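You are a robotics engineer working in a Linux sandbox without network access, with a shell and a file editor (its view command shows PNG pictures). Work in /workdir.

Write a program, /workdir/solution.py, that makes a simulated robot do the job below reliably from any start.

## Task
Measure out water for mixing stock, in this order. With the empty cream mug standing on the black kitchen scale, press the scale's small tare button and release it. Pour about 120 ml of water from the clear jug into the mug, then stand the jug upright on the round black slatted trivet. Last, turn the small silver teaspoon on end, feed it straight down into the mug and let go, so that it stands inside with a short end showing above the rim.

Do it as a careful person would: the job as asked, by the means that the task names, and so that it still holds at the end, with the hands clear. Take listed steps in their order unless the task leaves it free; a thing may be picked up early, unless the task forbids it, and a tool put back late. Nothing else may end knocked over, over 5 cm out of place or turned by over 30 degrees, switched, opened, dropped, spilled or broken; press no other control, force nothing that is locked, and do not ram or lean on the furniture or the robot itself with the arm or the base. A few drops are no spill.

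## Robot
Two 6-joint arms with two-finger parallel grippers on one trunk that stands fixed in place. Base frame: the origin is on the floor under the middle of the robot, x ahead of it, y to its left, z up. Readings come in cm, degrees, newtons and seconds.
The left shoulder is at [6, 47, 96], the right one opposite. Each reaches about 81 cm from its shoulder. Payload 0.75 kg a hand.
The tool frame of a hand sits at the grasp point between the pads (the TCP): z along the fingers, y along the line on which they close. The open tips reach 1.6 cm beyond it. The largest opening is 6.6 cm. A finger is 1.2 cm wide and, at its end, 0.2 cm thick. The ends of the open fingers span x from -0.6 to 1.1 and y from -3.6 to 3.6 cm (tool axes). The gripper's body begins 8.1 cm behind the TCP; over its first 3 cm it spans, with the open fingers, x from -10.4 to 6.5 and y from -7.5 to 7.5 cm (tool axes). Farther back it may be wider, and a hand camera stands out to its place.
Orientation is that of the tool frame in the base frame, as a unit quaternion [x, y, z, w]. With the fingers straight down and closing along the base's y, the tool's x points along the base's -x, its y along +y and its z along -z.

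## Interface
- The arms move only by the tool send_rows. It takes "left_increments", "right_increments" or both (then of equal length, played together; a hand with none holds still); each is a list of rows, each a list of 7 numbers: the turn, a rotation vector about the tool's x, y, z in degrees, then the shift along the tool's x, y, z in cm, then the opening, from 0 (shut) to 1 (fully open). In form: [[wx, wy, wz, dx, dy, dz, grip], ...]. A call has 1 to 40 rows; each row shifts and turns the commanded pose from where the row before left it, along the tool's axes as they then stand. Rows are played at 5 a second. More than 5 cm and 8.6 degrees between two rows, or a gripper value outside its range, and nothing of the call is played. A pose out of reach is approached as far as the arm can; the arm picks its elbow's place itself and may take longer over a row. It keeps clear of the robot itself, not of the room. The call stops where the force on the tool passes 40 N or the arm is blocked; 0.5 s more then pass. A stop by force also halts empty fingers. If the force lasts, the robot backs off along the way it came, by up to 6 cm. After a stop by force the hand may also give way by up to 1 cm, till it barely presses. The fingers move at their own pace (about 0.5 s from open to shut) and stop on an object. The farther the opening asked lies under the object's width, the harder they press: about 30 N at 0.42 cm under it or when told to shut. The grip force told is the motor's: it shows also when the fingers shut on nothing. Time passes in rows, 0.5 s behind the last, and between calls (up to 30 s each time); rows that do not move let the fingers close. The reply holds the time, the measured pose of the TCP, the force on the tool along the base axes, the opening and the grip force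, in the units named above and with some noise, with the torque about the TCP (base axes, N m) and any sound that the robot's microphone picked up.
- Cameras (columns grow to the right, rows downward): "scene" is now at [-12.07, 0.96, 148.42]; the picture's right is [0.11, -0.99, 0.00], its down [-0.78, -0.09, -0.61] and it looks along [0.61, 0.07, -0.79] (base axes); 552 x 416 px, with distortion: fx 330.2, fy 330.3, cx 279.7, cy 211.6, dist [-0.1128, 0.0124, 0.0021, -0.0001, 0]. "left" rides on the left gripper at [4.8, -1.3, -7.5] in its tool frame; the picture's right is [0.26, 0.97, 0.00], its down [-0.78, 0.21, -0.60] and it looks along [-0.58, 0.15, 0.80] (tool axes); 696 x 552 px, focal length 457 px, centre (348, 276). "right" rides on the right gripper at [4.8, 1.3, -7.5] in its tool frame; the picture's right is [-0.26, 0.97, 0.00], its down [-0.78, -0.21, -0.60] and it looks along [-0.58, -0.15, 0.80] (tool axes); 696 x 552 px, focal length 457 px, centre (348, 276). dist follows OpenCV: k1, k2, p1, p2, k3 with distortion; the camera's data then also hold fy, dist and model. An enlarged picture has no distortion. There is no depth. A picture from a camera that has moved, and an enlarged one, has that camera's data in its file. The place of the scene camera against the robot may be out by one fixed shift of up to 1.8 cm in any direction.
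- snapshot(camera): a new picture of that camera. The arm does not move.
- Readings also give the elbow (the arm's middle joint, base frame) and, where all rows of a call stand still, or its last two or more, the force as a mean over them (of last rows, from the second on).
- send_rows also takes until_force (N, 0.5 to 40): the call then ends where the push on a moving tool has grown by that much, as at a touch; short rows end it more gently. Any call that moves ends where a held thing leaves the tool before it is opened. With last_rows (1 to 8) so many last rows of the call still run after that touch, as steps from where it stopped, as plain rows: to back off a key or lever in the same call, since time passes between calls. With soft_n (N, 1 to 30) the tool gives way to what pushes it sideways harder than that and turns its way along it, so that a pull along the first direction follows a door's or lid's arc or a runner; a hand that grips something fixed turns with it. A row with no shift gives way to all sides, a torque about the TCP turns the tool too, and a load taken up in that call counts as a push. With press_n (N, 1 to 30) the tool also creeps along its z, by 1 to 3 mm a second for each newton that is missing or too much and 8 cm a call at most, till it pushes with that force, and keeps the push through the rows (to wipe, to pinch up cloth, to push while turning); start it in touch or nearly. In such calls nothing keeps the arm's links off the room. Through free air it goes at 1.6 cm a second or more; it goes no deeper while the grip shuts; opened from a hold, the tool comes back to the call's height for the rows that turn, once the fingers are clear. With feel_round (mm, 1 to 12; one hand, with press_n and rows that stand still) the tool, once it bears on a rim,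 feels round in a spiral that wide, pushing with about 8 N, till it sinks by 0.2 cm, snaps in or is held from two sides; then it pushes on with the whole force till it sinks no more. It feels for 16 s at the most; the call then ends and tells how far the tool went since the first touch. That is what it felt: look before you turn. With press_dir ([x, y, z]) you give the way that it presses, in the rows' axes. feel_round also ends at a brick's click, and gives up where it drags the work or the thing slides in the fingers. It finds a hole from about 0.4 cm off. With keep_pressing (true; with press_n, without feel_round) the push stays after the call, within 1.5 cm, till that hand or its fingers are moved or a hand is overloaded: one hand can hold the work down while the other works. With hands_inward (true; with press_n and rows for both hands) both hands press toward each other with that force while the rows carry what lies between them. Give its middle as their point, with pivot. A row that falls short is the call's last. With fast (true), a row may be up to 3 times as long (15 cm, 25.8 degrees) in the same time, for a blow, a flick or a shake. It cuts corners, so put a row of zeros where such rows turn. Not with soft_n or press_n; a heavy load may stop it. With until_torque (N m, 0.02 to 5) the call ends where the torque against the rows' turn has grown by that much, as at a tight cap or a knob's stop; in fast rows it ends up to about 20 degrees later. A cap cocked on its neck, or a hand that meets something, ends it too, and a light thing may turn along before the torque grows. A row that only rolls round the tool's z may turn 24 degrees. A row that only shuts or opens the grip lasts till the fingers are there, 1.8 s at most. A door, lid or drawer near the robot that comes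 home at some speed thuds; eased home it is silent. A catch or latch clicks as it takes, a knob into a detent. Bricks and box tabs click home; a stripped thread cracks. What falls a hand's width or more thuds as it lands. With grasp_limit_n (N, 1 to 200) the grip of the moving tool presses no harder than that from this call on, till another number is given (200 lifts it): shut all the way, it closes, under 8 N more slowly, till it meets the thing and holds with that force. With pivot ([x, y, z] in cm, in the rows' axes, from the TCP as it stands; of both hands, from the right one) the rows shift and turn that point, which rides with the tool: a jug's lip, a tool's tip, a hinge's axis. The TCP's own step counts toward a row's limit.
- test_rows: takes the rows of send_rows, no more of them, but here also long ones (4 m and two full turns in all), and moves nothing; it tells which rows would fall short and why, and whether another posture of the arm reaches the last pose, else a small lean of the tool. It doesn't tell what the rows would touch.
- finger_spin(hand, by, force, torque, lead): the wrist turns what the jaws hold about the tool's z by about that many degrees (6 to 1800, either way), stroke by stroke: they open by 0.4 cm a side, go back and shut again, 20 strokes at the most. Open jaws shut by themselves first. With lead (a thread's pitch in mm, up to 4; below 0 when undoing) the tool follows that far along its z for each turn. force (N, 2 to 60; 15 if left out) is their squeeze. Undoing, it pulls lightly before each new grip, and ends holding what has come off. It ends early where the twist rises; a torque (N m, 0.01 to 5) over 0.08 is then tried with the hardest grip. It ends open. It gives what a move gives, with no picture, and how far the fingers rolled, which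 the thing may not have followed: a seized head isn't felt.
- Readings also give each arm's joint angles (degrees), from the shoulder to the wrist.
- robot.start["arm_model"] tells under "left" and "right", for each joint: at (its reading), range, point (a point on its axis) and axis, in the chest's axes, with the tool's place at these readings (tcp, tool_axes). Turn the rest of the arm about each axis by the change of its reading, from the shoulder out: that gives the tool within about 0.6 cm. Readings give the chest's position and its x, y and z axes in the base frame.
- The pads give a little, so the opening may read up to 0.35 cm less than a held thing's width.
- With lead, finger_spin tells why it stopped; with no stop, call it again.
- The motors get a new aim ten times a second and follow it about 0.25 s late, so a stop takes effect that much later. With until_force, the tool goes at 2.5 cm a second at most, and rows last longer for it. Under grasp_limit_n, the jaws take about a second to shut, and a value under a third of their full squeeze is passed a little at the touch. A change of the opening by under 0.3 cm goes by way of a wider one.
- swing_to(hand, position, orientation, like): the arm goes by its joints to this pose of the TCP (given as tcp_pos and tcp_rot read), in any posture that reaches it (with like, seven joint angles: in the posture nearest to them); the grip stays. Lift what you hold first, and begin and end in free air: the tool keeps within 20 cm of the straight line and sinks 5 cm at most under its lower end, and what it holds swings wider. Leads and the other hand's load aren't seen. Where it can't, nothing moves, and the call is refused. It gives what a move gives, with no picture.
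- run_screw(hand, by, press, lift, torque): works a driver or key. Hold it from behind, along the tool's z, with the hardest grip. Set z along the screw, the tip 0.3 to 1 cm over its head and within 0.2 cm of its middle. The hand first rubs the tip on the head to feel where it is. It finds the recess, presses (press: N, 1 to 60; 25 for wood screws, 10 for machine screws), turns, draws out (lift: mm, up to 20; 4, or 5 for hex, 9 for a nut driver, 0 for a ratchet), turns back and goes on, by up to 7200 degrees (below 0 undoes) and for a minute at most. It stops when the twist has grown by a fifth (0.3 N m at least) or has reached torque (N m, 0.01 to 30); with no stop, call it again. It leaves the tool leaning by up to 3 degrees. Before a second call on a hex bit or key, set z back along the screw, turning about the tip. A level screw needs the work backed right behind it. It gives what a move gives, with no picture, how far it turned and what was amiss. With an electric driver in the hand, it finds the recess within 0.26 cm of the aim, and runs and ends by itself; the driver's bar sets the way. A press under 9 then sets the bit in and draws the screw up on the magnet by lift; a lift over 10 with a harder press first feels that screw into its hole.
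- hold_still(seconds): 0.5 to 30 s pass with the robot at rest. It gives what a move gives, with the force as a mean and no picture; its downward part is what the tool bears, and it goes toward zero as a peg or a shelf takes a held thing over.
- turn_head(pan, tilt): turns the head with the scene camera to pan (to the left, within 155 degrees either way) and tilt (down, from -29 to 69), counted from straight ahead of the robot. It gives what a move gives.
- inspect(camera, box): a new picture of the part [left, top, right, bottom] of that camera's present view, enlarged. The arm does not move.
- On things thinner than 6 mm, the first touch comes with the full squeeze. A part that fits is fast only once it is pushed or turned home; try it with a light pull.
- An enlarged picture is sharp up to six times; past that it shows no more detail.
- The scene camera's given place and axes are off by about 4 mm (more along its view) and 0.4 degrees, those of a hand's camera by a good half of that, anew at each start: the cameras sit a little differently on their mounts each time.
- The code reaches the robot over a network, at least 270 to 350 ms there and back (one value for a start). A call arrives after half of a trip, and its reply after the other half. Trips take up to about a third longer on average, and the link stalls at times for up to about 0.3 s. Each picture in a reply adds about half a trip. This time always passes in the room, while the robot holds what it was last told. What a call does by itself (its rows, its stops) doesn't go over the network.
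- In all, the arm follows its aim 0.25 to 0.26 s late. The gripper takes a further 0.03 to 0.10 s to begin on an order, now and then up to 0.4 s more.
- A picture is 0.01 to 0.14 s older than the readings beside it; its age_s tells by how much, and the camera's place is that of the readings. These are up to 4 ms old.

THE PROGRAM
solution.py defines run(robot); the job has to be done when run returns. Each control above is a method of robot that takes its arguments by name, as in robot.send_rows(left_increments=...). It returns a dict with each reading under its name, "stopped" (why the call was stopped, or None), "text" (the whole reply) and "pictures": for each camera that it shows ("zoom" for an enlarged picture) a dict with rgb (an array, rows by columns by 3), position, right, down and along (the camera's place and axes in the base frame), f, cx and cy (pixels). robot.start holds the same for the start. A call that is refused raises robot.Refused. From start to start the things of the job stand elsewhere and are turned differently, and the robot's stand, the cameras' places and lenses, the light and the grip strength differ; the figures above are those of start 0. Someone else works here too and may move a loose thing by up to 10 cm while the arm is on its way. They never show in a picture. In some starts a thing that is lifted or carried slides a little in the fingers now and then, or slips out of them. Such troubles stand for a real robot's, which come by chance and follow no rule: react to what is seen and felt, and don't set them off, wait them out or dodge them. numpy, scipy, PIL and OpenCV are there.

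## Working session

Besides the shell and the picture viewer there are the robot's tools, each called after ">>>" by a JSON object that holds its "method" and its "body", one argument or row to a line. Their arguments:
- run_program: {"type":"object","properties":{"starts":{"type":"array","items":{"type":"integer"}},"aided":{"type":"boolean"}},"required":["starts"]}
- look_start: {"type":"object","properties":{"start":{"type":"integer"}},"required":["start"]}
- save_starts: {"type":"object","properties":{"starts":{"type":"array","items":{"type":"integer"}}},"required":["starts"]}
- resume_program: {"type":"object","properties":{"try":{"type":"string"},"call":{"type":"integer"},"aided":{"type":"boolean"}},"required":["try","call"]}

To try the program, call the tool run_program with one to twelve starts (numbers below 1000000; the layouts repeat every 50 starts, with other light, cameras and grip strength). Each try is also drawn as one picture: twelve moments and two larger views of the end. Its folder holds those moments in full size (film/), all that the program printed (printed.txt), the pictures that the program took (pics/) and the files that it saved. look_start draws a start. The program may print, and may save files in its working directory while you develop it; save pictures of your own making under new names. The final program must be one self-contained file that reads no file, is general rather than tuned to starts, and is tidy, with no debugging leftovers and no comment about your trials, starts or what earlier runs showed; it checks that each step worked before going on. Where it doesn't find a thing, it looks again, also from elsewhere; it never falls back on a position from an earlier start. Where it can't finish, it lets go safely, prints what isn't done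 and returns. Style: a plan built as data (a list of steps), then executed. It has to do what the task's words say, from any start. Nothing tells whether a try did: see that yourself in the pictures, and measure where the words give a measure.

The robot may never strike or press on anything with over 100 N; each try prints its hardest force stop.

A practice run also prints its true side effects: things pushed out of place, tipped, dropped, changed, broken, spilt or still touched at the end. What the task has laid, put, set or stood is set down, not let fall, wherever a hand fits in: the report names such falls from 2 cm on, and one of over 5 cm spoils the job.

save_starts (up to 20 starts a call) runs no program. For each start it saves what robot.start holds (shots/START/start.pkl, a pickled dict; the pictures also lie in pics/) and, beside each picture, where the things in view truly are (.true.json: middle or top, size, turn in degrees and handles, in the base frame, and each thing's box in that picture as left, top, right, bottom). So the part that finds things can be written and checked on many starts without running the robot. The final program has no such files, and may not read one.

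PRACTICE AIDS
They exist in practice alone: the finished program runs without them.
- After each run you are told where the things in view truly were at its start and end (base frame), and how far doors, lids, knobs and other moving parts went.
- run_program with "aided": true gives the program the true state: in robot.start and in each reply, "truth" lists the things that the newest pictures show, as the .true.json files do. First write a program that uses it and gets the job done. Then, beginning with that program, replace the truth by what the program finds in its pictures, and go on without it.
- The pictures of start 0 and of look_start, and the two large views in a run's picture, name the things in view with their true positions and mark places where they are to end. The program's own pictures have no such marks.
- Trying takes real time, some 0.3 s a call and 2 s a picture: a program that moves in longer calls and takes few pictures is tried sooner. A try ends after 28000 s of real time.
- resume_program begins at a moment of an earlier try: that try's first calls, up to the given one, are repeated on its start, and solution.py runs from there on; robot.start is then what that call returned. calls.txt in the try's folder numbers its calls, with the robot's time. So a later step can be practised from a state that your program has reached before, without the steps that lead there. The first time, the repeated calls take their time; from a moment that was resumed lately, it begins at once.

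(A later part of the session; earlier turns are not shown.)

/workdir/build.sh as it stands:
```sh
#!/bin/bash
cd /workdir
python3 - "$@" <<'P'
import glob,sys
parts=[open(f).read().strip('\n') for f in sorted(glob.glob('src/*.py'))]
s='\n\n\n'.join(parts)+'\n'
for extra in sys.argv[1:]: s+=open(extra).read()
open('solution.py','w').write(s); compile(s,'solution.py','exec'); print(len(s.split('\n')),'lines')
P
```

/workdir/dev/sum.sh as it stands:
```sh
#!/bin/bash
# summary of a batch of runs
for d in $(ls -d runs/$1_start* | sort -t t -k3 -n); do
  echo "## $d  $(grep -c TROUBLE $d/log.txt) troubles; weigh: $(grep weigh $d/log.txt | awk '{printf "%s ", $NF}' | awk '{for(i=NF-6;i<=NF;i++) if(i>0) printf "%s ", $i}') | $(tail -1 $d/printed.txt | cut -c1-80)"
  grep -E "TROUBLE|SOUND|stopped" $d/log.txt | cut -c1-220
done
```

>>> {"method": "run_program", "body": {
  "starts": [41,229,233,244,212,216,220,224,226,227,228,238],
  "aided": true
}}

```text
start 41: the program ran to its end; ended at 257 s after 192 calls; force stops 0; side effects: none; picture: runs/043_start41/film.png
truly, at the start (base frame, cm): kitchen scale tare button middle [28.5, -8.5, 86.9], slid to -0.0 (shut 0.0, open 0.2); water jug middle [25.1, -24.9, 92.2], turned -102.0 degrees; mug middle [38.9, -4.8, 91.5], turned -90.0 degrees; trivet middle [60.6, -27.3, 85.9], turned 164.0 degrees; teaspoon middle [31.0, 17.4, 85.7], turned 54.0 degrees; kitchen scale middle [37.1, -3.0, 85.9], turned -90.0 degrees; heat knob middle [48.0, 35.8, 88.2], turned to -0.0 degrees (shut 0.0, open -250.0); cooking pot middle [65.0, 35.0, 97.3], turned -105.0 degrees; shrimp middle [65.0, 34.4, 93.6], turned -89.0 degrees; tomato piece middle [66.9, 40.0, 93.2], turned -111.0 degrees; onion piece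 middle [66.5, 38.0, 93.1], turned -111.0 degrees; tomato piece middle [66.9, 38.9, 93.2], turned -129.0 degrees; tomato piece middle [66.6, 37.3, 93.1], turned -43.0 degrees
truly, at the end (base frame, cm): kitchen scale tare button middle [28.5, -8.5, 86.9], slid to -0.0 (shut 0.0, open 0.2); water jug middle [61.0, -27.9, 94.0], turned -100.0 degrees; mug middle [38.9, -4.8, 91.5], turned -90.0 degrees; trivet middle [60.6, -27.3, 85.9], turned 164.0 degrees; teaspoon middle [39.8, -5.0, 93.9], turned 111.0 degrees; heat knob middle [48.0, 35.8, 88.2], turned to -0.0 degrees (shut 0.0, open -250.0); cooking pot middle [65.0, 35.0, 97.3], turned -105.0 degrees; sponge middle [59.0, -65.0, 92.6]
truly, parts that move: kitchen scale tare button slides from 0 (shut) to 2 (open) mm: -0 at the start, -0 to 2 on the way, -0 at the end; heat knob turns from 0 (shut) to -250 (open) degrees: -0 at the start, -0 to -0 on the way, -0 at the end; packet drawer slides from 0 (shut) to 330 (open) mm: 0 at the start, 0 to 0 on the way, 0 at the end; kettle switch turns from 0 (shut) to 14 (open) degrees: 0 at the start, 0 to 0 on the way, 0 at the end
Done, with 116 g of water in the mug.

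start 229: the program ran to its end; ended at 278 s after 200 calls; force stops 0; side effects: none; picture: runs/043_start229/film.png
truly, at the start (base frame, cm): kitchen scale tare button middle [25.4, -3.3, 86.9], slid to -0.0 (shut 0.0, open 0.2); water jug middle [26.6, -19.1, 92.2], turned -106.0 degrees; mug middle [35.8, 0.4, 91.5], turned -90.0 degrees; trivet middle [51.5, -28.3, 85.9], turned 177.0 degrees; teaspoon middle [28.4, 20.4, 85.7], turned 106.0 degrees; mug top [35.8, 2.2, 87.5], turned -90.0 degrees; kitchen scale middle [34.0, 2.2, 85.9], turned -90.0 degrees; heat knob middle [48.0, 35.8, 88.2], turned to -0.0 degrees (shut 0.0, open -250.0)
truly, at the end (base frame, cm): kitchen scale tare button middle [25.4, -3.3, 86.9], slid to -0.0 (shut 0.0, open 0.2); water jug middle [51.3, -28.8, 94.0], turned -103.0 degrees; mug middle [35.8, 0.4, 91.5], turned -90.0 degrees; trivet middle [51.5, -28.3, 85.9], turned 177.0 degrees; teaspoon middle [35.8, 0.0, 93.9], turned 100.0 degrees; heat knob middle [48.0, 35.8, 88.2], turned to -0.0 degrees (shut 0.0, open -250.0); cooking pot middle [65.0, 35.0, 97.3], turned -105.0 degrees; sponge middle [59.0, -65.0, 92.6]
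truly, parts that move: kitchen scale tare button slides from 0 (shut) to 2 (open) mm: -0 at the start, -0 to 2 on the way, -0 at the end; heat knob turns from 0 (shut) to -250 (open) degrees: -0 at the start, -0 to -0 on the way, -0 at the end; packet drawer slides from 0 (shut) to 330 (open) mm: 0 at the start, 0 to 0 on the way, 0 at the end
Done, with 119 g of water in the mug.

start 233: the program ran to its end; ended at 298 s after 199 calls; force stops 0; side effects: none; picture: runs/043_start233/film.png
truly, at the start (base frame, cm): kitchen scale tare button middle [21.8, -3.5, 86.9], slid to -0.0 (shut 0.0, open 0.2); water jug middle [29.5, -15.6, 92.2], turned 1.0 degrees; mug middle [32.2, 0.2, 91.5], turned -90.0 degrees; trivet middle [52.3, -18.5, 85.9], turned 99.0 degrees; teaspoon middle [35.3, 29.9, 85.7], turned 61.0 degrees; mug top [32.2, 2.0, 87.5], turned -90.0 degrees; kitchen scale middle [30.4, 2.0, 85.9], turned -90.0 degrees
truly, at the end (base frame, cm): kitchen scale tare button middle [21.8, -3.5, 86.9], slid to -0.0 (shut 0.0, open 0.2); water jug middle [52.3, -18.4, 94.0], turned -94.0 degrees; mug middle [32.2, 0.2, 91.5], turned -90.0 degrees; trivet middle [52.3, -18.5, 85.9], turned 99.0 degrees; teaspoon middle [30.2, 0.9, 94.0], turned 37.0 degrees; heat knob middle [48.0, 40.8, 88.2], turned to -0.0 degrees (shut 0.0, open -250.0); cooking pot middle [65.0, 40.0, 97.3], turned -105.0 degrees; sponge middle [59.0, -60.0, 92.6]
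truly, parts that move: kitchen scale tare button slides from 0 (shut) to 2 (open) mm: -0 at the start, -0 to 2 on the way, -0 at the end; heat knob turns from 0 (shut) to -250 (open) degrees: -0 at the start, -0 to -0 on the way, -0 at the end; packet drawer slides from 0 (shut) to 330 (open) mm: 0 at the start, 0 to 0 on the way, 0 at the end
Done, with 118 g of water in the mug.

start 244: the program ran to its end; ended at 315 s after 232 calls; force stops 0; side effects: none; picture: runs/043_start244/film.png
truly, at the start (base frame, cm): kitchen scale tare button middle [25.4, 7.5, 86.9], slid to -0.0 (shut 0.0, open 0.2); water jug middle [27.1, -8.7, 92.2], turned 144.0 degrees; mug middle [35.8, 11.2, 91.5], turned -90.0 degrees; trivet middle [55.5, -16.8, 85.9], turned 143.0 degrees; teaspoon middle [33.5, 40.0, 85.7], turned 121.0 degrees; kitchen scale middle [34.0, 13.0, 85.9], turned -90.0 degrees; sponge middle [59.0, -55.0, 92.6]; heat knob middle [48.0, 45.8, 88.2], turned to -0.0 degrees (shut 0.0, open -250.0)
truly, at the end (base frame, cm): kitchen scale tare button middle [25.4, 7.5, 86.9], slid to -0.0 (shut 0.0, open 0.2); water jug middle [55.7, -17.1, 94.0], turned -95.0 degrees; mug middle [35.8, 11.2, 91.5], turned -90.0 degrees; trivet middle [55.5, -16.8, 85.9], turned 143.0 degrees; teaspoon middle [35.6, 10.7, 93.9], turned 91.0 degrees; heat knob middle [48.0, 45.8, 88.2], turned to -0.0 degrees (shut 0.0, open -250.0); sponge middle [59.0, -55.0, 92.6]; cooking pot middle [65.0, 45.0, 97.3], turned -105.0 degrees
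truly, parts that move: kitchen scale tare button slides from 0 (shut) to 2 (open) mm: -0 at the start, -0 to 2 on the way, -0 at the end; heat knob turns from 0 (shut) to -250 (open) degrees: -0 at the start, -0 to -0 on the way, -0 at the end; packet drawer slides from 0 (shut) to 330 (open) mm: 0 at the start, 0 to 0 on the way, 0 at the end; utensil drawer slides from 0 (shut) to 330 (open) mm: 0 at the start, 0 to 0 on the way, 0 at the end
Done, with 115 g of water in the mug.

start 212: the program ran to its end; ended at 294 s after 203 calls; force stops 0; side effects: none; picture: runs/043_start212/film.png
truly, at the start (base frame, cm): kitchen scale tare button middle [30.4, -6.3, 86.9], slid to -0.0 (shut 0.0, open 0.2); water jug middle [32.4, -26.4, 92.2], turned 103.0 degrees; mug middle [40.8, -2.6, 91.5], turned -90.0 degrees; trivet middle [54.3, -20.6, 85.9], turned -4.0 degrees; teaspoon middle [41.1, 25.8, 85.7], turned 136.0 degrees; heat knob middle [53.0, 40.8, 88.2], turned to -0.0 degrees (shut 0.0, open -250.0); kitchen scale middle [39.0, -0.8, 85.9], turned -90.0 degrees
truly, at the end (base frame, cm): kitchen scale tare button middle [30.4, -6.3, 86.9], slid to -0.0 (shut 0.0, open 0.2); water jug middle [54.1, -21.0, 94.0], turned -95.0 degrees; mug middle [40.8, -2.6, 91.5], turned -90.0 degrees; trivet middle [54.3, -20.6, 85.9], turned -4.0 degrees; teaspoon middle [41.4, -2.8, 93.8], turned 117.0 degrees; heat knob middle [53.0, 40.8, 88.2], turned to -0.0 degrees (shut 0.0, open -250.0)
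truly, parts that move: kitchen scale tare button slides from 0 (shut) to 2 (open) mm: -0 at the start, -0 to 2 on the way, -0 at the end; heat knob turns from 0 (shut) to -250 (open) degrees: -0 at the start, -0 to -0 on the way, -0 at the end; packet drawer slides from 0 (shut) to 330 (open) mm: 0 at the start, 0 to 0 on the way, 0 at the end
Done, with 119 g of water in the mug.

start 216: the program ran to its end; ended at 312 s after 204 calls; force stops 0; side effects: none; picture: runs/043_start216/film.png
truly, at the start (base frame, cm): kitchen scale tare button middle [30.4, -4.7, 86.9], slid to -0.0 (shut 0.0, open 0.2); water jug middle [34.0, -28.8, 92.2], turned 113.0 degrees; mug middle [40.8, -1.0, 91.5], turned -90.0 degrees; trivet middle [56.5, -20.5, 85.9], turned 108.0 degrees; teaspoon middle [34.6, 28.8, 85.7], turned -43.0 degrees; kitchen scale middle [39.0, 0.8, 85.9], turned -90.0 degrees; heat knob middle [53.0, 30.8, 88.2], turned to -0.0 degrees (shut 0.0, open -250.0)
truly, at the end (base frame, cm): kitchen scale tare button middle [30.4, -4.7, 86.9], slid to -0.0 (shut 0.0, open 0.2); water jug middle [56.4, -20.9, 94.0], turned -96.0 degrees; mug middle [40.8, -1.0, 91.5], turned -90.0 degrees; trivet middle [56.5, -20.5, 85.9], turned 107.0 degrees; teaspoon middle [40.6, -1.2, 93.8], turned 93.0 degrees; heat knob middle [53.0, 30.8, 88.2], turned to -0.0 degrees (shut 0.0, open -250.0)
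truly, parts that move: kitchen scale tare button slides from 0 (shut) to 2 (open) mm: -0 at the start, -0 to 2 on the way, -0 at the end; heat knob turns from 0 (shut) to -250 (open) degrees: -0 at the start, -0 to -0 on the way, -0 at the end; packet drawer slides from 0 (shut) to 330 (open) mm: 0 at the start, 0 to 0 on the way, 0 at the end; utensil drawer slides from 0 (shut) to 330 (open) mm: 0 at the start, 0 to 0 on the way, 0 at the end
Done, with 118 g of water in the mug.

start 220: the program ran to its end; ended at 256 s after 186 calls; force stops 1, the hardest at 40 N; side effects: none; picture: runs/043_start220/film.png
truly, at the start (base frame, cm): kitchen scale tare button middle [30.4, 10.0, 86.9], slid to -0.0 (shut 0.0, open 0.2); water jug middle [38.1, -14.1, 92.2], turned -74.0 degrees; mug middle [40.8, 13.7, 91.5], turned -90.0 degrees; trivet middle [59.3, -13.0, 85.9], turned 178.0 degrees; teaspoon middle [28.5, 43.6, 85.7], turned 45.0 degrees; kitchen scale middle [39.0, 15.5, 85.9], turned -90.0 degrees; sponge middle [64.0, -55.0, 92.6]
truly, at the end (base frame, cm): kitchen scale tare button middle [30.4, 10.0, 86.9], slid to -0.0 (shut 0.0, open 0.2); water jug middle [59.8, -13.2, 94.0], turned -94.0 degrees; mug middle [40.8, 13.7, 91.5], turned -90.0 degrees; trivet middle [59.3, -13.0, 85.9], turned 178.0 degrees; teaspoon middle [40.3, 13.6, 93.8], turned 74.0 degrees; heat knob middle [53.0, 45.8, 88.2], turned to -0.0 degrees (shut 0.0, open -250.0); kitchen scale middle [39.0, 15.5, 85.9], turned -90.0 degrees
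truly, parts that move: kitchen scale tare button slides from 0 (shut) to 2 (open) mm: -0 at the start, -0 to 2 on the way, -0 at the end; heat knob turns from 0 (shut) to -250 (open) degrees: -0 at the start, -0 to -0 on the way, -0 at the end; packet drawer slides from 0 (shut) to 330 (open) mm: 0 at the start, 0 to 0 on the way, 0 at the end; utensil drawer slides from 0 (shut) to 330 (open) mm: 0 at the start, 0 to 0 on the way, 0 at the end
Done, with 118 g of water in the mug.

start 224: the program ran to its end; ended at 294 s after 197 calls; force stops 0; side effects: none; picture: runs/043_start224/film.png
truly, at the start (base frame, cm): kitchen scale tare button middle [30.4, 2.5, 86.9], slid to -0.0 (shut 0.0, open 0.2); water jug middle [32.3, -17.2, 92.2], turned 180.0 degrees; mug middle [40.8, 6.2, 91.5], turned -90.0 degrees; trivet middle [60.3, -12.9, 85.9], turned -170.0 degrees; teaspoon middle [35.0, 35.9, 85.7], turned 64.0 degrees; kitchen scale middle [39.0, 8.0, 85.9], turned -90.0 degrees; heat knob middle [53.0, 40.8, 88.2], turned to -0.0 degrees (shut 0.0, open -250.0)
truly, at the end (base frame, cm): kitchen scale tare button middle [30.4, 2.5, 86.9], slid to -0.0 (shut 0.0, open 0.2); water jug middle [60.5, -13.1, 94.0], turned -94.0 degrees; mug middle [40.8, 6.2, 91.5], turned -90.0 degrees; trivet middle [60.3, -12.9, 85.9], turned -170.0 degrees; teaspoon middle [40.0, 5.9, 94.0], turned 70.0 degrees; heat knob middle [53.0, 40.8, 88.2], turned to -0.0 degrees (shut 0.0, open -250.0)
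truly, parts that move: kitchen scale tare button slides from 0 (shut) to 2 (open) mm: -0 at the start, -0 to 2 on the way, -0 at the end; heat knob turns from 0 (shut) to -250 (open) degrees: -0 at the start, -0 to -0 on the way, -0 at the end; packet drawer slides from 0 (shut) to 330 (open) mm: 0 at the start, 0 to 0 on the way, 0 at the end; utensil drawer slides from 0 (shut) to 330 (open) mm: 0 at the start, 0 to 0 on the way, 0 at the end
Done, with 119 g of water in the mug.

start 226: the program ran to its end; ended at 315 s after 204 calls; force stops 0; side effects: none; picture: runs/043_start226/film.png
truly, at the start (base frame, cm): kitchen scale tare button middle [35.4, 1.9, 86.9], slid to -0.0 (shut 0.0, open 0.2); water jug middle [38.9, -24.0, 92.2], turned -43.0 degrees; mug middle [45.8, 5.6, 91.5], turned -90.0 degrees; trivet middle [66.9, -8.2, 85.9], turned 173.0 degrees; teaspoon middle [47.7, 35.5, 85.7], turned 98.0 degrees; kitchen scale middle [44.0, 7.4, 85.9], turned -90.0 degrees
truly, at the end (base frame, cm): kitchen scale tare button middle [35.4, 1.9, 86.9], slid to -0.0 (shut 0.0, open 0.2); water jug middle [67.1, -8.3, 94.0], turned -95.0 degrees; mug middle [45.8, 5.6, 91.5], turned -90.0 degrees; trivet middle [66.9, -8.2, 85.9], turned 173.0 degrees; teaspoon middle [45.7, 5.1, 94.0], turned 86.0 degrees; heat knob middle [58.0, 40.8, 88.2], turned to -0.0 degrees (shut 0.0, open -250.0)
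truly, parts that move: kitchen scale tare button slides from 0 (shut) to 2 (open) mm: -0 at the start, -0 to 2 on the way, -0 at the end; heat knob turns from 0 (shut) to -250 (open) degrees: -0 at the start, -0 to -0 on the way, -0 at the end; packet drawer slides from 0 (shut) to 330 (open) mm: 0 at the start, 0 to 0 on the way, 0 at the end; utensil drawer slides from 0 (shut) to 330 (open) mm: 0 at the start, 0 to 0 on the way, 0 at the end
Done, with 120 g of water in the mug.

start 227: the program ran to its end; ended at 285 s after 207 calls; force stops 0; side effects: none; picture: runs/043_start227/film.png
truly, at the start (base frame, cm): kitchen scale tare button middle [30.4, 5.1, 86.9], slid to -0.0 (shut 0.0, open 0.2); water jug middle [33.5, -10.7, 92.2], turned 178.0 degrees; mug middle [40.8, 8.8, 91.5], turned -90.0 degrees; trivet middle [56.3, -14.7, 85.9], turned 172.0 degrees; teaspoon middle [32.0, 44.2, 85.7], turned 151.0 degrees; kitchen scale middle [39.0, 10.6, 85.9], turned -90.0 degrees; sponge middle [64.0, -55.0, 92.6]
truly, at the end (base frame, cm): kitchen scale tare button middle [30.4, 5.1, 86.9], slid to -0.0 (shut 0.0, open 0.2); water jug middle [56.4, -14.9, 94.0], turned -94.0 degrees; mug middle [40.8, 8.8, 91.5], turned -90.0 degrees; trivet middle [56.3, -14.7, 85.9], turned 172.0 degrees; teaspoon middle [41.1, 8.5, 93.9], turned 88.0 degrees; heat knob middle [53.0, 45.8, 88.2], turned to -0.0 degrees (shut 0.0, open -250.0)
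truly, parts that move: kitchen scale tare button slides from 0 (shut) to 2 (open) mm: -0 at the start, -0 to 2 on the way, -0 at the end; heat knob turns from 0 (shut) to -250 (open) degrees: -0 at the start, -0 to -0 on the way, -0 at the end; packet drawer slides from 0 (shut) to 330 (open) mm: 0 at the start, 0 to 0 on the way, 0 at the end; utensil drawer slides from 0 (shut) to 330 (open) mm: 0 at the start, 0 to 0 on the way, 0 at the end
Done, with 120 g of water in the mug.

start 228: the program ran to its end; ended at 299 s after 204 calls; force stops 0; side effects: none; picture: runs/043_start228/film.png
truly, at the start (base frame, cm): kitchen scale tare button middle [30.4, -6.0, 86.9], slid to -0.0 (shut 0.0, open 0.2); water jug middle [32.4, -24.2, 92.2], turned -149.0 degrees; mug middle [40.8, -2.3, 91.5], turned -90.0 degrees; trivet middle [61.6, -20.1, 85.9], turned 170.0 degrees; teaspoon middle [34.3, 32.1, 85.7], turned -158.0 degrees; kitchen scale middle [39.0, -0.5, 85.9], turned -90.0 degrees; heat knob middle [53.0, 30.8, 88.2], turned to -0.0 degrees (shut 0.0, open -250.0)
truly, at the end (base frame, cm): kitchen scale tare button middle [30.4, -6.0, 86.9], slid to -0.0 (shut 0.0, open 0.2); water jug middle [61.7, -20.4, 94.0], turned -100.0 degrees; mug middle [40.8, -2.3, 91.5], turned -90.0 degrees; trivet middle [61.6, -20.1, 85.9], turned 170.0 degrees; teaspoon middle [41.5, -2.5, 93.9], turned 118.0 degrees; heat knob middle [53.0, 30.8, 88.2], turned to -0.0 degrees (shut 0.0, open -250.0)
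truly, parts that move: kitchen scale tare button slides from 0 (shut) to 2 (open) mm: -0 at the start, -0 to 2 on the way, -0 at the end; heat knob turns from 0 (shut) to -250 (open) degrees: -0 at the start, -0 to -0 on the way, -0 at the end; packet drawer slides from 0 (shut) to 330 (open) mm: 0 at the start, 0 to 0 on the way, 0 at the end; utensil drawer slides from 0 (shut) to 330 (open) mm: 0 at the start, 0 to 0 on the way, 0 at the end
Done, with 116 g of water in the mug.

start 238: the program ran to its end; ended at 303 s after 194 calls; force stops 0; side effects: none; picture: runs/043_start238/film.png
truly, at the start (base frame, cm): kitchen scale tare button middle [35.4, 4.0, 86.9], slid to -0.0 (shut 0.0, open 0.2); water jug middle [36.0, -14.1, 92.2], turned -64.0 degrees; mug middle [45.8, 7.7, 91.5], turned -90.0 degrees; trivet middle [64.3, -12.5, 85.9], turned -72.0 degrees; teaspoon middle [48.1, 37.2, 85.7], turned -156.0 degrees; kitchen scale middle [44.0, 9.5, 85.9], turned -90.0 degrees
truly, at the end (base frame, cm): kitchen scale tare button middle [35.4, 4.0, 86.9], slid to -0.0 (shut 0.0, open 0.2); water jug middle [64.9, -12.5, 94.0], turned -95.0 degrees; mug middle [45.8, 7.7, 91.5], turned -90.0 degrees; trivet middle [64.3, -12.5, 85.9], turned -72.0 degrees; teaspoon middle [45.1, 7.4, 93.9], turned 82.0 degrees; heat knob middle [58.0, 40.8, 88.2], turned to -0.0 degrees (shut 0.0, open -250.0)
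truly, parts that move: kitchen scale tare button slides from 0 (shut) to 2 (open) mm: -0 at the start, -0 to 2 on the way, -0 at the end; heat knob turns from 0 (shut) to -250 (open) degrees: -0 at the start, -0 to -0 on the way, -0 at the end; packet drawer slides from 0 (shut) to 330 (open) mm: 0 at the start, 0 to 0 on the way, 0 at the end; utensil drawer slides from 0 (shut) to 330 (open) mm: 0 at the start, 0 to 0 on the way, 0 at the end
Done, with 119 g of water in the mug.
```

```bash
cd /workdir; dev/sum.sh 043 | cut -c1-170; grep -B4 -A2 "passed its limit" runs/043_start220/log.txt | cut -c1-210; for d in runs/043_start* runs/037_start*; do echo -n "${d:5} "; sed -n '/=== pick up the tea/,/=== turn the tea/p' $d/log.txt | grep -A1 "rows 20" | tail -2 | sed 's/.*pos/pos/; s/ q .*//' | tr '\n' '|'; echo; done
```

```text
## runs/043_start41  0 troubles; weigh: 116 116 117 116 116 334 140  | Done, with 116 g of water in the mug.
## runs/043_start212  0 troubles; weigh: 119 119 119 119 119 574 143  | Done, with 119 g of water in the mug.
## runs/043_start216  0 troubles; weigh: 118 119 118 118 118 404 142  | Done, with 118 g of water in the mug.
## runs/043_start220  0 troubles; weigh: 118 119 118 118 118 640 142  | Done, with 118 g of water in the mug.
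[152 204.4]   left rows 3 pos [24.67, 39.45, 86.69] F [-2.2, 3.1, 3.5] w 0.82 q [21.9, -17.1, 0.0, 148.3, 0.2, 46.8, 67.7] stopped in row 1 (left hand): the force on the 
## runs/043_start224  0 troubles; weigh: 119 119 120 119 119 296 143  | Done, with 119 g of water in the mug.
## runs/043_start226  0 troubles; weigh: 121 121 120 120 120 153 144  | Done, with 120 g of water in the mug.
## runs/043_start227  0 troubles; weigh: 121 120 120 120 120 553 144  | Done, with 120 g of water in the mug.
## runs/043_start228  0 troubles; weigh: 117 116 116 116 117 246 140  | Done, with 116 g of water in the mug.
## runs/043_start229  0 troubles; weigh: 120 119 119 119 119 567 143  | Done, with 119 g of water in the mug.
## runs/043_start233  0 troubles; weigh: 119 118 118 118 118 430 142  | Done, with 118 g of water in the mug.
## runs/043_start238  0 troubles; weigh: 119 119 119 119 119 314 143  | Done, with 119 g of water in the mug.
## runs/043_start244  0 troubles; weigh: 116 115 115 115 115 520 139  | Done, with 115 g of water in the mug.
[148 196.3]   left rows 6 pos [24.71, 39.23, 89.19] F [0.4, 0.4, 6.1] w 4.49 q [22.5, -20.3, 0.0, 145.0, 0.1, 54.2, 68.5]  
[149 196.3] fit#54 spoon m=0.69 at [28.3 43.2 84.7] yaw 46 lean 2 moved [0.  0.3 0. ] [-0.5 -0.2  0.4] ctr [28.2 43.2 85.4] | teaspoon:[28.5, 43.6, 85.7] yaw 45.0 tilt 0 z [85.0, 86.4]
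[150 198.4]   left rows 2 pos [24.65, 39.42, 87.46] F [-0.2, -1.5, 7.8] w 2.79 q [21.9, -18.4, 0.0, 147.5, 0.3, 49.0, 67.6]  
[151 203.3]   left rows 20 pos [24.7, 39.41, 86.66] F [-4.7, 2.3, 11.6] w 2.74 q [21.8, -17.0, 0.0, 148.4, 0.4, 46.6, 67.5]  
[152 204.4]   left rows 3 pos [24.67, 39.45, 86.69] F [-2.2, 3.1, 3.5] w 0.82 q [21.9, -17.1, 0.0, 148.3, 0.2, 46.8, 67.7] stopped in row 1 (left hand): the force on the tool passed its limit at 40 N (the readi
[153 206.1]   left rows 3 pos [24.68, 39.44, 86.7] F [-3.4, 0.1, 1.6] w 0.82 q [21.7, -17.1, 0.0, 148.3, 0.5, 46.8, 67.4]  
[154 208.6]   left rows 8 pos [24.38, 39.57, 91.06] F [3.0, -0.5, -10.9] w 0.82 q [21.6, -23.6, 0.0, 143.3, 0.5, 59.5, 67.5]  
043_start212 pos [44.89, 22.47, 86.62] F [2.2, -2.6, 9.8] w 2.81|pos [44.79, 22.26, 86.6] F [4.5, -5.3, 11.3] w 0.84|
043_start216 pos [31.17, 32.29, 86.65] F [0.1, 0.2, 17.1] w 2.8|pos [31.42, 32.47, 86.63] F [3.2, 1.9, 14.9] w 0.8|
043_start220 pos [24.7, 39.41, 86.66] F [-4.7, 2.3, 11.6] w 2.74|pose is now the measured one |
043_start224 pos [32.33, 30.73, 86.74] F [1.0, -0.5, 9.7] w 2.82|pos [32.11, 30.85, 86.71] F [-2.1, 2.2, 10.1] w 0.81|
043_start226 pos [48.35, 30.8, 86.62] F [3.7, -0.6, 10.3] w 2.84|pos [48.25, 30.76, 86.6] F [0.4, 0.0, 9.9] w 0.8|
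043_start227 pos [36.84, 41.74, 86.6] F [3.2, -0.8, 12.0] w 2.81|pos [36.92, 41.89, 86.62] F [5.1, 1.5, 9.7] w 0.81|
043_start228 pos [39.06, 33.89, 86.58] F [-0.5, 0.7, 11.2] w 2.75|pos [39.07, 33.76, 86.6] F [-1.1, -0.3, 8.9] w 0.82|
043_start229 pos [29.63, 15.68, 86.78] F [2.6, -2.3, 10.7] w 2.78|pos [29.54, 15.67, 86.75] F [-0.6, 0.7, 7.3] w 0.81|
043_start233 pos [32.61, 25.59, 86.71] F [2.4, -3.4, 10.6] w 2.77|pos [32.52, 25.68, 86.69] F [-1.2, 0.5, 4.0] w 0.79|
043_start238 pos [52.65, 39.19, 86.68] F [1.5, 0.3, 9.6] w 2.76|pos [52.73, 38.97, 86.62] F [8.0, -1.8, 10.1] w 0.8|
043_start244 pos [36.06, 36.04, 86.59] F [1.0, -1.4, 5.2] w 2.82|pos [36.01, 36.02, 86.59] F [-0.8, 1.1, 7.6] w 0.83|
043_start41 pos [27.64, 13.64, 86.67] F [-0.9, 0.3, 9.2] w 2.81|pos [27.56, 13.68, 86.63] F [-3.6, 2.5, 7.2] w 0.82|
037_start150 pos [25.88, 44.6, 86.62] F [-1.1, 2.2, 17.3] w 2.81|pose is now the measured one |
037_start151 pos [21.09, 29.44, 86.67] F [-0.4, 0.9, 7.3] w 2.79|pos [21.06, 29.45, 86.65] F [0.0, -0.7, 5.6] w 0.83|
037_start154 pos [30.75, 21.97, 86.54] F [1.9, -1.0, 13.9] w 2.8|pos [30.85, 21.9, 86.51] F [3.5, -2.5, 11.5] w 0.8|
037_start155 pos [49.21, 23.79, 86.69] F [2.6, 0.0, 10.6] w 2.8|pos [49.13, 23.67, 86.67] F [6.6, -2.9, 12.0] w 0.82|
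037_start158 pos [37.94, 21.38, 86.79] F [3.2, -2.7, 9.2] w 2.74|pos [37.92, 21.38, 86.75] F [1.5, -3.9, 8.1] w 0.81|
037_start161 pos [32.0, 19.49, 86.62] F [-1.3, 2.5, 10.5] w 2.79|pos [32.15, 19.47, 86.58] F [4.3, -1.9, 10.7] w 0.81|
037_start163 pos [32.6, 24.96, 86.69] F [2.5, -1.6, 11.1] w 2.82|pos [32.56, 25.04, 86.68] F [0.2, -0.1, 11.8] w 0.8|
037_start165 pos [32.31, 46.97, 86.66] F [-3.0, 1.6, 10.1] w 2.78|pos [32.38, 47.04, 86.64] F [-5.6, 2.6, 8.8] w 0.83|
037_start167 pos [37.82, 33.31, 86.66] F [3.7, -2.2, 7.7] w 2.75|pos [37.68, 33.28, 86.61] F [-2.3, 1.3, 8.2] w 0.84|
037_start169 pos [37.28, 26.22, 86.83] F [0.4, 0.0, 9.4] w 2.75|pos [37.23, 26.22, 86.75] F [-0.2, 0.1, 5.7] w 0.17|
037_start171 pos [45.66, 16.89, 86.66] F [3.2, -2.8, 9.2] w 2.78|pos [45.39, 16.66, 86.64] F [-8.1, 5.1, 6.4] w 0.8|
037_start173 pos [41.56, 36.44, 86.62] F [2.4, 0.9, 8.2] w 2.71|pos [41.51, 36.39, 86.64] F [-0.2, -0.4, 7.9] w 0.84|
```

```bash
cd /workdir; ./build.sh; cp solution.py dev/solution_044.py; md5sum solution.py; awk 'length>120' solution.py | wc -l; ls -d runs/*_start{91,92,130,131,134,254,257,264,271,272,275,296} 2>/dev/null | wc -l
```

```text
1300 lines
29cd35b608ee771203f4ef44a15c8336  solution.py
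0
0
```

>>> {"method": "run_program", "body": {
  "starts": [91,92,130,131,134,254,257,264,271,272,275,296]
}}

```text
start 91: the program ran to its end; ended at 298 s after 208 calls; force stops 0; side effects: none; picture: runs/044_start91/film.png
truly, at the start (base frame, cm): kitchen scale tare button middle [28.5, -8.5, 86.9], slid to -0.0 (shut 0.0, open 0.2); water jug middle [25.1, -24.9, 92.2], turned -102.0 degrees; mug middle [38.9, -4.8, 91.5], turned -90.0 degrees; trivet middle [60.6, -27.3, 85.9], turned 164.0 degrees; teaspoon middle [31.0, 17.4, 85.7], turned 54.0 degrees; heat knob middle [48.0, 35.8, 88.2], turned to -0.0 degrees (shut 0.0, open -250.0); kitchen scale middle [37.1, -3.0, 85.9], turned -90.0 degrees; cooking pot middle [65.0, 35.0, 97.3], turned -105.0 degrees; shrimp middle [65.0, 34.4, 93.6], turned -89.0 degrees; tomato piece middle [66.8, 40.0, 93.2], turned -111.0 degrees; onion piece middle [66.5, 38.1, 93.1], turned -111.0 degrees; tomato piece middle [66.9, 38.9, 93.2], turned -129.0 degrees
truly, at the end (base frame, cm): kitchen scale tare button middle [28.5, -8.5, 86.9], slid to -0.0 (shut 0.0, open 0.2); water jug middle [60.9, -27.6, 94.0], turned -100.0 degrees; mug middle [38.9, -4.8, 91.5], turned -90.0 degrees; trivet middle [60.6, -27.3, 85.9], turned 164.0 degrees; teaspoon middle [39.3, -5.2, 93.9], turned 74.0 degrees; heat knob middle [48.0, 35.8, 88.2], turned to -0.0 degrees (shut 0.0, open -250.0); cooking pot middle [65.0, 35.0, 97.3], turned -105.0 degrees; sponge middle [59.0, -65.0, 92.6]
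truly, parts that move: kitchen scale tare button slides from 0 (shut) to 2 (open) mm: -0 at the start, -0 to 2 on the way, -0 at the end; heat knob turns from 0 (shut) to -250 (open) degrees: -0 at the start, -0 to -0 on the way, -0 at the end; packet drawer slides from 0 (shut) to 330 (open) mm: 0 at the start, 0 to 0 on the way, 0 at the end; kettle switch turns from 0 (shut) to 14 (open) degrees: 0 at the start, 0 to 0 on the way, 0 at the end
Could not pick up the teaspoon: the hand's camera does not show the thing where it was.
Done, with 120 g of water in the mug.

start 92: the program ran to its end; ended at 313 s after 216 calls; force stops 0; side effects: none; picture: runs/044_start92/film.png
truly, at the start (base frame, cm): kitchen scale tare button middle [25.4, -5.5, 86.9], slid to -0.0 (shut 0.0, open 0.2); water jug middle [32.7, -19.8, 92.2], turned 173.0 degrees; mug middle [35.8, -1.8, 91.5], turned -90.0 degrees; trivet middle [57.7, -29.0, 85.9], turned 15.0 degrees; teaspoon middle [31.2, 26.7, 85.7], turned 6.0 degrees; kitchen scale middle [34.0, 0.0, 85.9], turned -90.0 degrees; heat knob middle [48.0, 35.8, 88.2], turned to -0.0 degrees (shut 0.0, open -250.0); cooking pot middle [65.0, 35.0, 97.3], turned -105.0 degrees; shrimp middle [62.4, 29.9, 94.2], turned -86.0 degrees; shrimp middle [65.0, 34.4, 93.6], turned -89.0 degrees; tomato piece middle [64.4, 32.5, 93.2], turned -165.0 degrees; onion piece middle [66.5, 38.1, 93.1], turned -111.0 degrees; tomato piece middle [66.9, 38.9, 93.2], turned -129.0 degrees; tomato piece middle [64.5, 31.1, 93.2], turned -30.0 degrees
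truly, at the end (base frame, cm): kitchen scale tare button middle [25.4, -5.5, 86.9], slid to -0.0 (shut 0.0, open 0.2); water jug middle [57.8, -29.1, 94.0], turned -99.0 degrees; mug middle [35.8, -1.8, 91.5], turned -90.0 degrees; trivet middle [57.7, -29.0, 85.9], turned 15.0 degrees; teaspoon middle [36.5, -1.9, 93.7], turned 135.0 degrees; heat knob middle [48.0, 35.8, 88.2], turned to -0.0 degrees (shut 0.0, open -250.0); cooking pot middle [65.0, 35.0, 97.3], turned -105.0 degrees; sponge middle [59.0, -65.0, 92.6]
truly, parts that move: kitchen scale tare button slides from 0 (shut) to 2 (open) mm: -0 at the start, -0 to 2 on the way, -0 at the end; heat knob turns from 0 (shut) to -250 (open) degrees: -0 at the start, -0 to -0 on the way, -0 at the end; packet drawer slides from 0 (shut) to 330 (open) mm: 0 at the start, 0 to 0 on the way, 0 at the end; kettle switch turns from 0 (shut) to 14 (open) degrees: 0 at the start, 0 to 0 on the way, 0 at the end; utensil drawer slides from 0 (shut) to 330 (open) mm: 0 at the start, 0 to 0 on the way, 0 at the end
Done, with 118 g of water in the mug.

start 130: the program ran to its end; ended at 311 s after 200 calls; force stops 0; side effects: none; picture: runs/044_start130/film.png
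truly, at the start (base frame, cm): kitchen scale tare button middle [35.4, 4.9, 86.9], slid to -0.0 (shut 0.0, open 0.2); water jug middle [41.7, -13.3, 92.2], turned 117.0 degrees; mug middle [45.8, 8.6, 91.5], turned -90.0 degrees; trivet middle [66.7, -19.0, 85.9], turned 148.0 degrees; teaspoon middle [46.3, 27.6, 85.7], turned 148.0 degrees; kitchen scale middle [44.0, 10.4, 85.9], turned -90.0 degrees
truly, at the end (base frame, cm): kitchen scale tare button middle [35.4, 4.9, 86.9], slid to -0.0 (shut 0.0, open 0.2); water jug middle [66.7, -19.1, 94.0], turned -100.0 degrees; mug middle [45.8, 8.6, 91.5], turned -90.0 degrees; trivet middle [66.7, -19.0, 85.9], turned 148.0 degrees; teaspoon middle [45.0, 8.6, 93.8], turned 63.0 degrees; heat knob middle [58.0, 40.8, 88.2], turned to -0.0 degrees (shut 0.0, open -250.0)
truly, parts that move: kitchen scale tare button slides from 0 (shut) to 2 (open) mm: -0 at the start, -0 to 2 on the way, -0 at the end; heat knob turns from 0 (shut) to -250 (open) degrees: -0 at the start, -0 to -0 on the way, -0 at the end; packet drawer slides from 0 (shut) to 330 (open) mm: 0 at the start, 0 to 0 on the way, 0 at the end
Done, with 119 g of water in the mug.

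start 131: the program ran to its end; ended at 292 s after 197 calls; force stops 0; side effects: none; picture: runs/044_start131/film.png
truly, at the start (base frame, cm): kitchen scale tare button middle [30.4, -8.3, 86.9], slid to -0.0 (shut 0.0, open 0.2); water jug middle [33.8, -35.8, 92.2], turned -23.0 degrees; mug middle [40.8, -4.6, 91.5], turned -90.0 degrees; trivet middle [61.9, -25.3, 85.9], turned 157.0 degrees; teaspoon middle [38.8, 31.8, 85.7], turned -134.0 degrees; kitchen scale middle [39.0, -2.8, 85.9], turned -90.0 degrees; heat knob middle [53.0, 30.8, 88.2], turned to -0.0 degrees (shut 0.0, open -250.0)
truly, at the end (base frame, cm): kitchen scale tare button middle [30.4, -8.3, 86.9], slid to -0.0 (shut 0.0, open 0.2); water jug middle [61.6, -25.2, 94.0], turned -98.0 degrees; mug middle [40.8, -4.6, 91.5], turned -90.0 degrees; trivet middle [61.9, -25.3, 85.9], turned 157.0 degrees; teaspoon middle [41.1, -4.9, 93.8], turned 87.0 degrees; heat knob middle [53.0, 30.8, 88.2], turned to -0.0 degrees (shut 0.0, open -250.0)
truly, parts that move: kitchen scale tare button slides from 0 (shut) to 2 (open) mm: -0 at the start, -0 to 2 on the way, -0 at the end; heat knob turns from 0 (shut) to -250 (open) degrees: -0 at the start, -0 to -0 on the way, -0 at the end; packet drawer slides from 0 (shut) to 330 (open) mm: 0 at the start, 0 to 0 on the way, 0 at the end; utensil drawer slides from 0 (shut) to 330 (open) mm: 0 at the start, 0 to 0 on the way, 0 at the end
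Done, with 117 g of water in the mug.

start 134: the program ran to its end; ended at 361 s after 237 calls; force stops 0; side effects: none; picture: runs/044_start134/film.png
truly, at the start (base frame, cm): kitchen scale tare button middle [25.4, 0.2, 86.9], slid to -0.0 (shut 0.0, open 0.2); water jug middle [37.1, -15.1, 92.2], turned 101.0 degrees; mug middle [35.8, 3.9, 91.5], turned -90.0 degrees; trivet middle [58.4, -27.8, 85.9], turned -166.0 degrees; teaspoon middle [28.1, 23.0, 85.7], turned -170.0 degrees; heat knob middle [48.0, 35.8, 88.2], turned to -0.0 degrees (shut 0.0, open -250.0); kitchen scale middle [34.0, 5.7, 85.9], turned -90.0 degrees; cooking pot middle [65.0, 35.0, 97.3], turned -105.0 degrees; shrimp middle [65.0, 34.4, 93.6], turned -89.0 degrees; tomato piece middle [64.4, 32.5, 93.2], turned -165.0 degrees; onion piece middle [66.5, 38.1, 93.1], turned -111.0 degrees; tomato piece middle [66.9, 38.9, 93.2], turned -129.0 degrees
truly, at the end (base frame, cm): kitchen scale tare button middle [25.4, 0.2, 86.9], slid to -0.0 (shut 0.0, open 0.2); water jug middle [58.1, -27.9, 94.0], turned -98.0 degrees; mug middle [35.8, 3.9, 91.5], turned -90.0 degrees; trivet middle [58.4, -27.8, 85.9], turned -166.0 degrees; teaspoon middle [36.8, 16.5, 86.5], turned 91.0 degrees; heat knob middle [48.0, 35.8, 88.2], turned to -0.0 degrees (shut 0.0, open -250.0); cooking pot middle [65.0, 35.0, 97.3], turned -105.0 degrees; sponge middle [59.0, -65.0, 92.6]
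truly, parts that move: kitchen scale tare button slides from 0 (shut) to 2 (open) mm: -0 at the start, -0 to 2 on the way, -0 at the end; heat knob turns from 0 (shut) to -250 (open) degrees: -0 at the start, -0 to -0 on the way, -0 at the end; packet drawer slides from 0 (shut) to 330 (open) mm: 0 at the start, 0 to 0 on the way, 0 at the end; kettle switch turns from 0 (shut) to 14 (open) degrees: 0 at the start, 0 to 0 on the way, 0 at the end
Could not pick up the teaspoon: the hand's camera does not show the thing where it was.
Could not stand the teaspoon in the mug: the left arm did not get there: stopped in row 5 (left hand): the held thing left the tool; the commanded pose is now the measured one.
Done, with 117 g of water in the mug.

start 254: the program ran to its end; ended at 322 s after 211 calls; force stops 0; side effects: none; picture: runs/044_start254/film.png
truly, at the start (base frame, cm): kitchen scale tare button middle [35.4, -3.0, 86.9], slid to -0.0 (shut 0.0, open 0.2); water jug middle [40.9, -20.9, 92.2], turned 125.0 degrees; mug middle [45.8, 0.7, 91.5], turned -90.0 degrees; trivet middle [64.4, -24.9, 85.9], turned 173.0 degrees; teaspoon middle [31.5, 27.3, 85.7], turned 77.0 degrees; kitchen scale middle [44.0, 2.5, 85.9], turned -90.0 degrees
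truly, at the end (base frame, cm): kitchen scale tare button middle [35.4, -3.0, 86.9], slid to -0.0 (shut 0.0, open 0.2); water jug middle [64.5, -25.0, 94.0], turned -100.0 degrees; mug middle [45.8, 0.7, 91.5], turned -90.0 degrees; trivet middle [64.4, -24.9, 85.9], turned 173.0 degrees; teaspoon middle [46.5, 0.5, 93.9], turned 113.0 degrees; heat knob middle [58.0, 35.8, 88.2], turned to -0.0 degrees (shut 0.0, open -250.0)
truly, parts that move: kitchen scale tare button slides from 0 (shut) to 2 (open) mm: -0 at the start, -0 to 2 on the way, -0 at the end; heat knob turns from 0 (shut) to -250 (open) degrees: -0 at the start, -0 to -0 on the way, -0 at the end; packet drawer slides from 0 (shut) to 330 (open) mm: 0 at the start, 0 to 0 on the way, 0 at the end
Done, with 120 g of water in the mug.

start 257: the program ran to its end; ended at 339 s after 223 calls; force stops 0; side effects: none; picture: runs/044_start257/film.png
truly, at the start (base frame, cm): kitchen scale tare button middle [28.9, 1.5, 86.9], slid to -0.0 (shut 0.0, open 0.2); water jug middle [36.7, -21.6, 92.2], turned 85.0 degrees; mug middle [39.3, 5.2, 91.5], turned -90.0 degrees; trivet middle [58.0, -22.4, 85.9], turned 82.0 degrees; teaspoon middle [40.5, 29.7, 85.7], turned -129.0 degrees; kitchen scale middle [37.5, 7.0, 85.9], turned -90.0 degrees
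truly, at the end (base frame, cm): kitchen scale tare button middle [28.9, 1.5, 86.9], slid to -0.0 (shut 0.0, open 0.2); water jug middle [58.1, -22.6, 94.0], turned -96.0 degrees; mug middle [39.3, 5.2, 91.5], turned -90.0 degrees; trivet middle [58.0, -22.4, 85.9], turned 82.0 degrees; teaspoon middle [41.7, 6.7, 94.0], turned 152.0 degrees; heat knob middle [58.0, 45.8, 88.2], turned to -0.0 degrees (shut 0.0, open -250.0)
truly, parts that move: kitchen scale tare button slides from 0 (shut) to 2 (open) mm: -0 at the start, -0 to 2 on the way, -0 at the end; heat knob turns from 0 (shut) to -250 (open) degrees: -0 at the start, -0 to -0 on the way, -0 at the end; packet drawer slides from 0 (shut) to 330 (open) mm: 0 at the start, 0 to 0 on the way, 0 at the end; utensil drawer slides from 0 (shut) to 330 (open) mm: 0 at the start, 0 to 0 on the way, 0 at the end
Could not pick up the teaspoon: the hand's camera does not show the thing where it was.
Done, with 117 g of water in the mug.

start 264: the program ran to its end; ended at 305 s after 202 calls; force stops 0; side effects: none; picture: runs/044_start264/film.png
truly, at the start (base frame, cm): kitchen scale tare button middle [30.4, 1.5, 86.9], slid to -0.0 (shut 0.0, open 0.2); water jug middle [38.2, -22.0, 92.2], turned 106.0 degrees; mug middle [40.8, 5.2, 91.5], turned -90.0 degrees; trivet middle [62.5, -0.4, 85.9], turned -101.0 degrees; teaspoon middle [29.0, 38.6, 85.7], turned 156.0 degrees; kitchen scale middle [39.0, 7.0, 85.9], turned -90.0 degrees; heat knob middle [53.0, 35.8, 88.2], turned to -0.0 degrees (shut 0.0, open -250.0); sponge middle [64.0, -65.0, 92.6]
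truly, at the end (base frame, cm): kitchen scale tare button middle [30.4, 1.5, 86.9], slid to -0.0 (shut 0.0, open 0.2); water jug middle [61.8, -0.3, 94.0], turned -91.0 degrees; mug middle [40.8, 5.2, 91.5], turned -90.0 degrees; trivet middle [62.5, -0.4, 85.9], turned -101.0 degrees; teaspoon middle [40.0, 5.0, 93.9], turned 69.0 degrees; heat knob middle [53.0, 35.8, 88.2], turned to -0.0 degrees (shut 0.0, open -250.0)
truly, parts that move: kitchen scale tare button slides from 0 (shut) to 2 (open) mm: -0 at the start, -0 to 2 on the way, -0 at the end; heat knob turns from 0 (shut) to -250 (open) degrees: -0 at the start, -0 to -0 on the way, -0 at the end; packet drawer slides from 0 (shut) to 330 (open) mm: 0 at the start, 0 to 0 on the way, 0 at the end; utensil drawer slides from 0 (shut) to 330 (open) mm: 0 at the start, 0 to 0 on the way, 0 at the end
Done, with 119 g of water in the mug.

start 271: the program ran to its end; ended at 267 s after 195 calls; force stops 0; side effects: none; picture: runs/044_start271/film.png
truly, at the start (base frame, cm): kitchen scale tare button middle [35.4, -1.8, 86.9], slid to -0.0 (shut 0.0, open 0.2); water jug middle [43.2, -24.4, 92.2], turned -119.0 degrees; mug middle [45.8, 1.9, 91.5], turned -90.0 degrees; trivet middle [65.7, -25.3, 85.9], turned -107.0 degrees; teaspoon middle [42.7, 20.6, 85.7], turned 127.0 degrees; kitchen scale middle [44.0, 3.7, 85.9], turned -90.0 degrees
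truly, at the end (base frame, cm): kitchen scale tare button middle [35.4, -1.8, 86.9], slid to -0.0 (shut 0.0, open 0.2); water jug middle [65.6, -25.4, 94.0], turned -105.0 degrees; mug middle [45.8, 1.9, 91.5], turned -90.0 degrees; trivet middle [65.7, -25.3, 85.9], turned -107.0 degrees; teaspoon middle [46.1, 1.6, 93.8], turned 108.0 degrees; heat knob middle [58.0, 35.8, 88.2], turned to -0.0 degrees (shut 0.0, open -250.0)
truly, parts that move: kitchen scale tare button slides from 0 (shut) to 2 (open) mm: -0 at the start, -0 to 2 on the way, -0 at the end; heat knob turns from 0 (shut) to -250 (open) degrees: -0 at the start, -0 to -0 on the way, -0 at the end; packet drawer slides from 0 (shut) to 330 (open) mm: 0 at the start, 0 to 0 on the way, 0 at the end
Done, with 118 g of water in the mug.

start 272: the program ran to its end; ended at 310 s after 209 calls; force stops 0; side effects: none; picture: runs/044_start272/film.png
truly, at the start (base frame, cm): kitchen scale tare button middle [26.4, -3.5, 86.9], slid to -0.0 (shut 0.0, open 0.2); water jug middle [33.9, -19.1, 92.2], turned -148.0 degrees; mug middle [36.8, 0.2, 91.5], turned -90.0 degrees; trivet middle [56.4, -20.2, 85.9], turned -102.0 degrees; teaspoon middle [42.0, 29.8, 85.7], turned 163.0 degrees; kitchen scale middle [35.0, 2.0, 85.9], turned -90.0 degrees
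truly, at the end (base frame, cm): kitchen scale tare button middle [26.4, -3.5, 86.9], slid to -0.0 (shut 0.0, open 0.2); water jug middle [56.5, -20.1, 94.0], turned -95.0 degrees; mug middle [36.8, 0.2, 91.5], turned -90.0 degrees; trivet middle [56.4, -20.2, 85.9], turned -102.0 degrees; teaspoon middle [34.4, 1.8, 94.0], turned 19.0 degrees; heat knob middle [53.0, 40.8, 88.2], turned to -0.0 degrees (shut 0.0, open -250.0)
truly, parts that move: kitchen scale tare button slides from 0 (shut) to 2 (open) mm: -0 at the start, -0 to 2 on the way, -0 at the end; heat knob turns from 0 (shut) to -250 (open) degrees: -0 at the start, -0 to -0 on the way, -0 at the end; packet drawer slides from 0 (shut) to 330 (open) mm: 0 at the start, 0 to 0 on the way, 0 at the end
Done, with 120 g of water in the mug.

start 275: the program ran to its end; ended at 305 s after 204 calls; force stops 0; side effects: none; picture: runs/044_start275/film.png
truly, at the start (base frame, cm): kitchen scale tare button middle [27.7, -3.5, 86.9], slid to -0.0 (shut 0.0, open 0.2); water jug middle [36.4, -19.1, 92.2], turned 93.0 degrees; mug middle [38.1, 0.2, 91.5], turned -90.0 degrees; trivet middle [59.5, -14.6, 85.9], turned 82.0 degrees; teaspoon middle [37.7, 21.9, 85.7], turned -22.0 degrees; kitchen scale middle [36.3, 2.0, 85.9], turned -90.0 degrees
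truly, at the end (base frame, cm): kitchen scale tare button middle [27.7, -3.5, 86.9], slid to -0.0 (shut 0.0, open 0.2); water jug middle [59.5, -14.7, 94.0], turned -95.0 degrees; mug middle [38.1, 0.2, 91.5], turned -90.0 degrees; trivet middle [59.5, -14.6, 85.9], turned 82.0 degrees; teaspoon middle [38.0, -0.3, 94.0], turned 100.0 degrees; heat knob middle [53.0, 40.8, 88.2], turned to -0.0 degrees (shut 0.0, open -250.0)
truly, parts that move: kitchen scale tare button slides from 0 (shut) to 2 (open) mm: -0 at the start, -0 to 2 on the way, -0 at the end; heat knob turns from 0 (shut) to -250 (open) degrees: -0 at the start, -0 to -0 on the way, -0 at the end; packet drawer slides from 0 (shut) to 330 (open) mm: 0 at the start, 0 to 0 on the way, 0 at the end
Done, with 117 g of water in the mug.

start 296: the program ran to its end; ended at 282 s after 200 calls; force stops 0; side effects: none; picture: runs/044_start296/film.png
truly, at the start (base frame, cm): kitchen scale tare button middle [30.4, 5.7, 86.9], slid to -0.0 (shut 0.0, open 0.2); water jug middle [31.7, -10.9, 92.2], turned -32.0 degrees; mug middle [40.8, 9.4, 91.5], turned -90.0 degrees; trivet middle [57.0, -19.6, 85.9], turned -137.0 degrees; teaspoon middle [35.2, 43.3, 85.7], turned -57.0 degrees; kitchen scale middle [39.0, 11.2, 85.9], turned -90.0 degrees; heat knob middle [53.0, 40.8, 88.2], turned to -0.0 degrees (shut 0.0, open -250.0); sponge middle [64.0, -60.0, 92.6]
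truly, at the end (base frame, cm): kitchen scale tare button middle [30.4, 5.7, 86.9], slid to -0.0 (shut 0.0, open 0.2); water jug middle [56.9, -19.7, 94.0], turned -95.0 degrees; mug middle [40.8, 9.4, 91.5], turned -90.0 degrees; trivet middle [57.0, -19.6, 85.9], turned -137.0 degrees; teaspoon middle [40.1, 9.2, 93.9], turned 71.0 degrees; heat knob middle [53.0, 40.8, 88.2], turned to -0.0 degrees (shut 0.0, open -250.0)
truly, parts that move: kitchen scale tare button slides from 0 (shut) to 2 (open) mm: -0 at the start, -0 to 2 on the way, -0 at the end; heat knob turns from 0 (shut) to -250 (open) degrees: -0 at the start, -0 to -0 on the way, -0 at the end; packet drawer slides from 0 (shut) to 330 (open) mm: 0 at the start, 0 to 0 on the way, 0 at the end; utensil drawer slides from 0 (shut) to 330 (open) mm: 0 at the start, 0 to 0 on the way, 0 at the end
Done, with 119 g of water in the mug.
```

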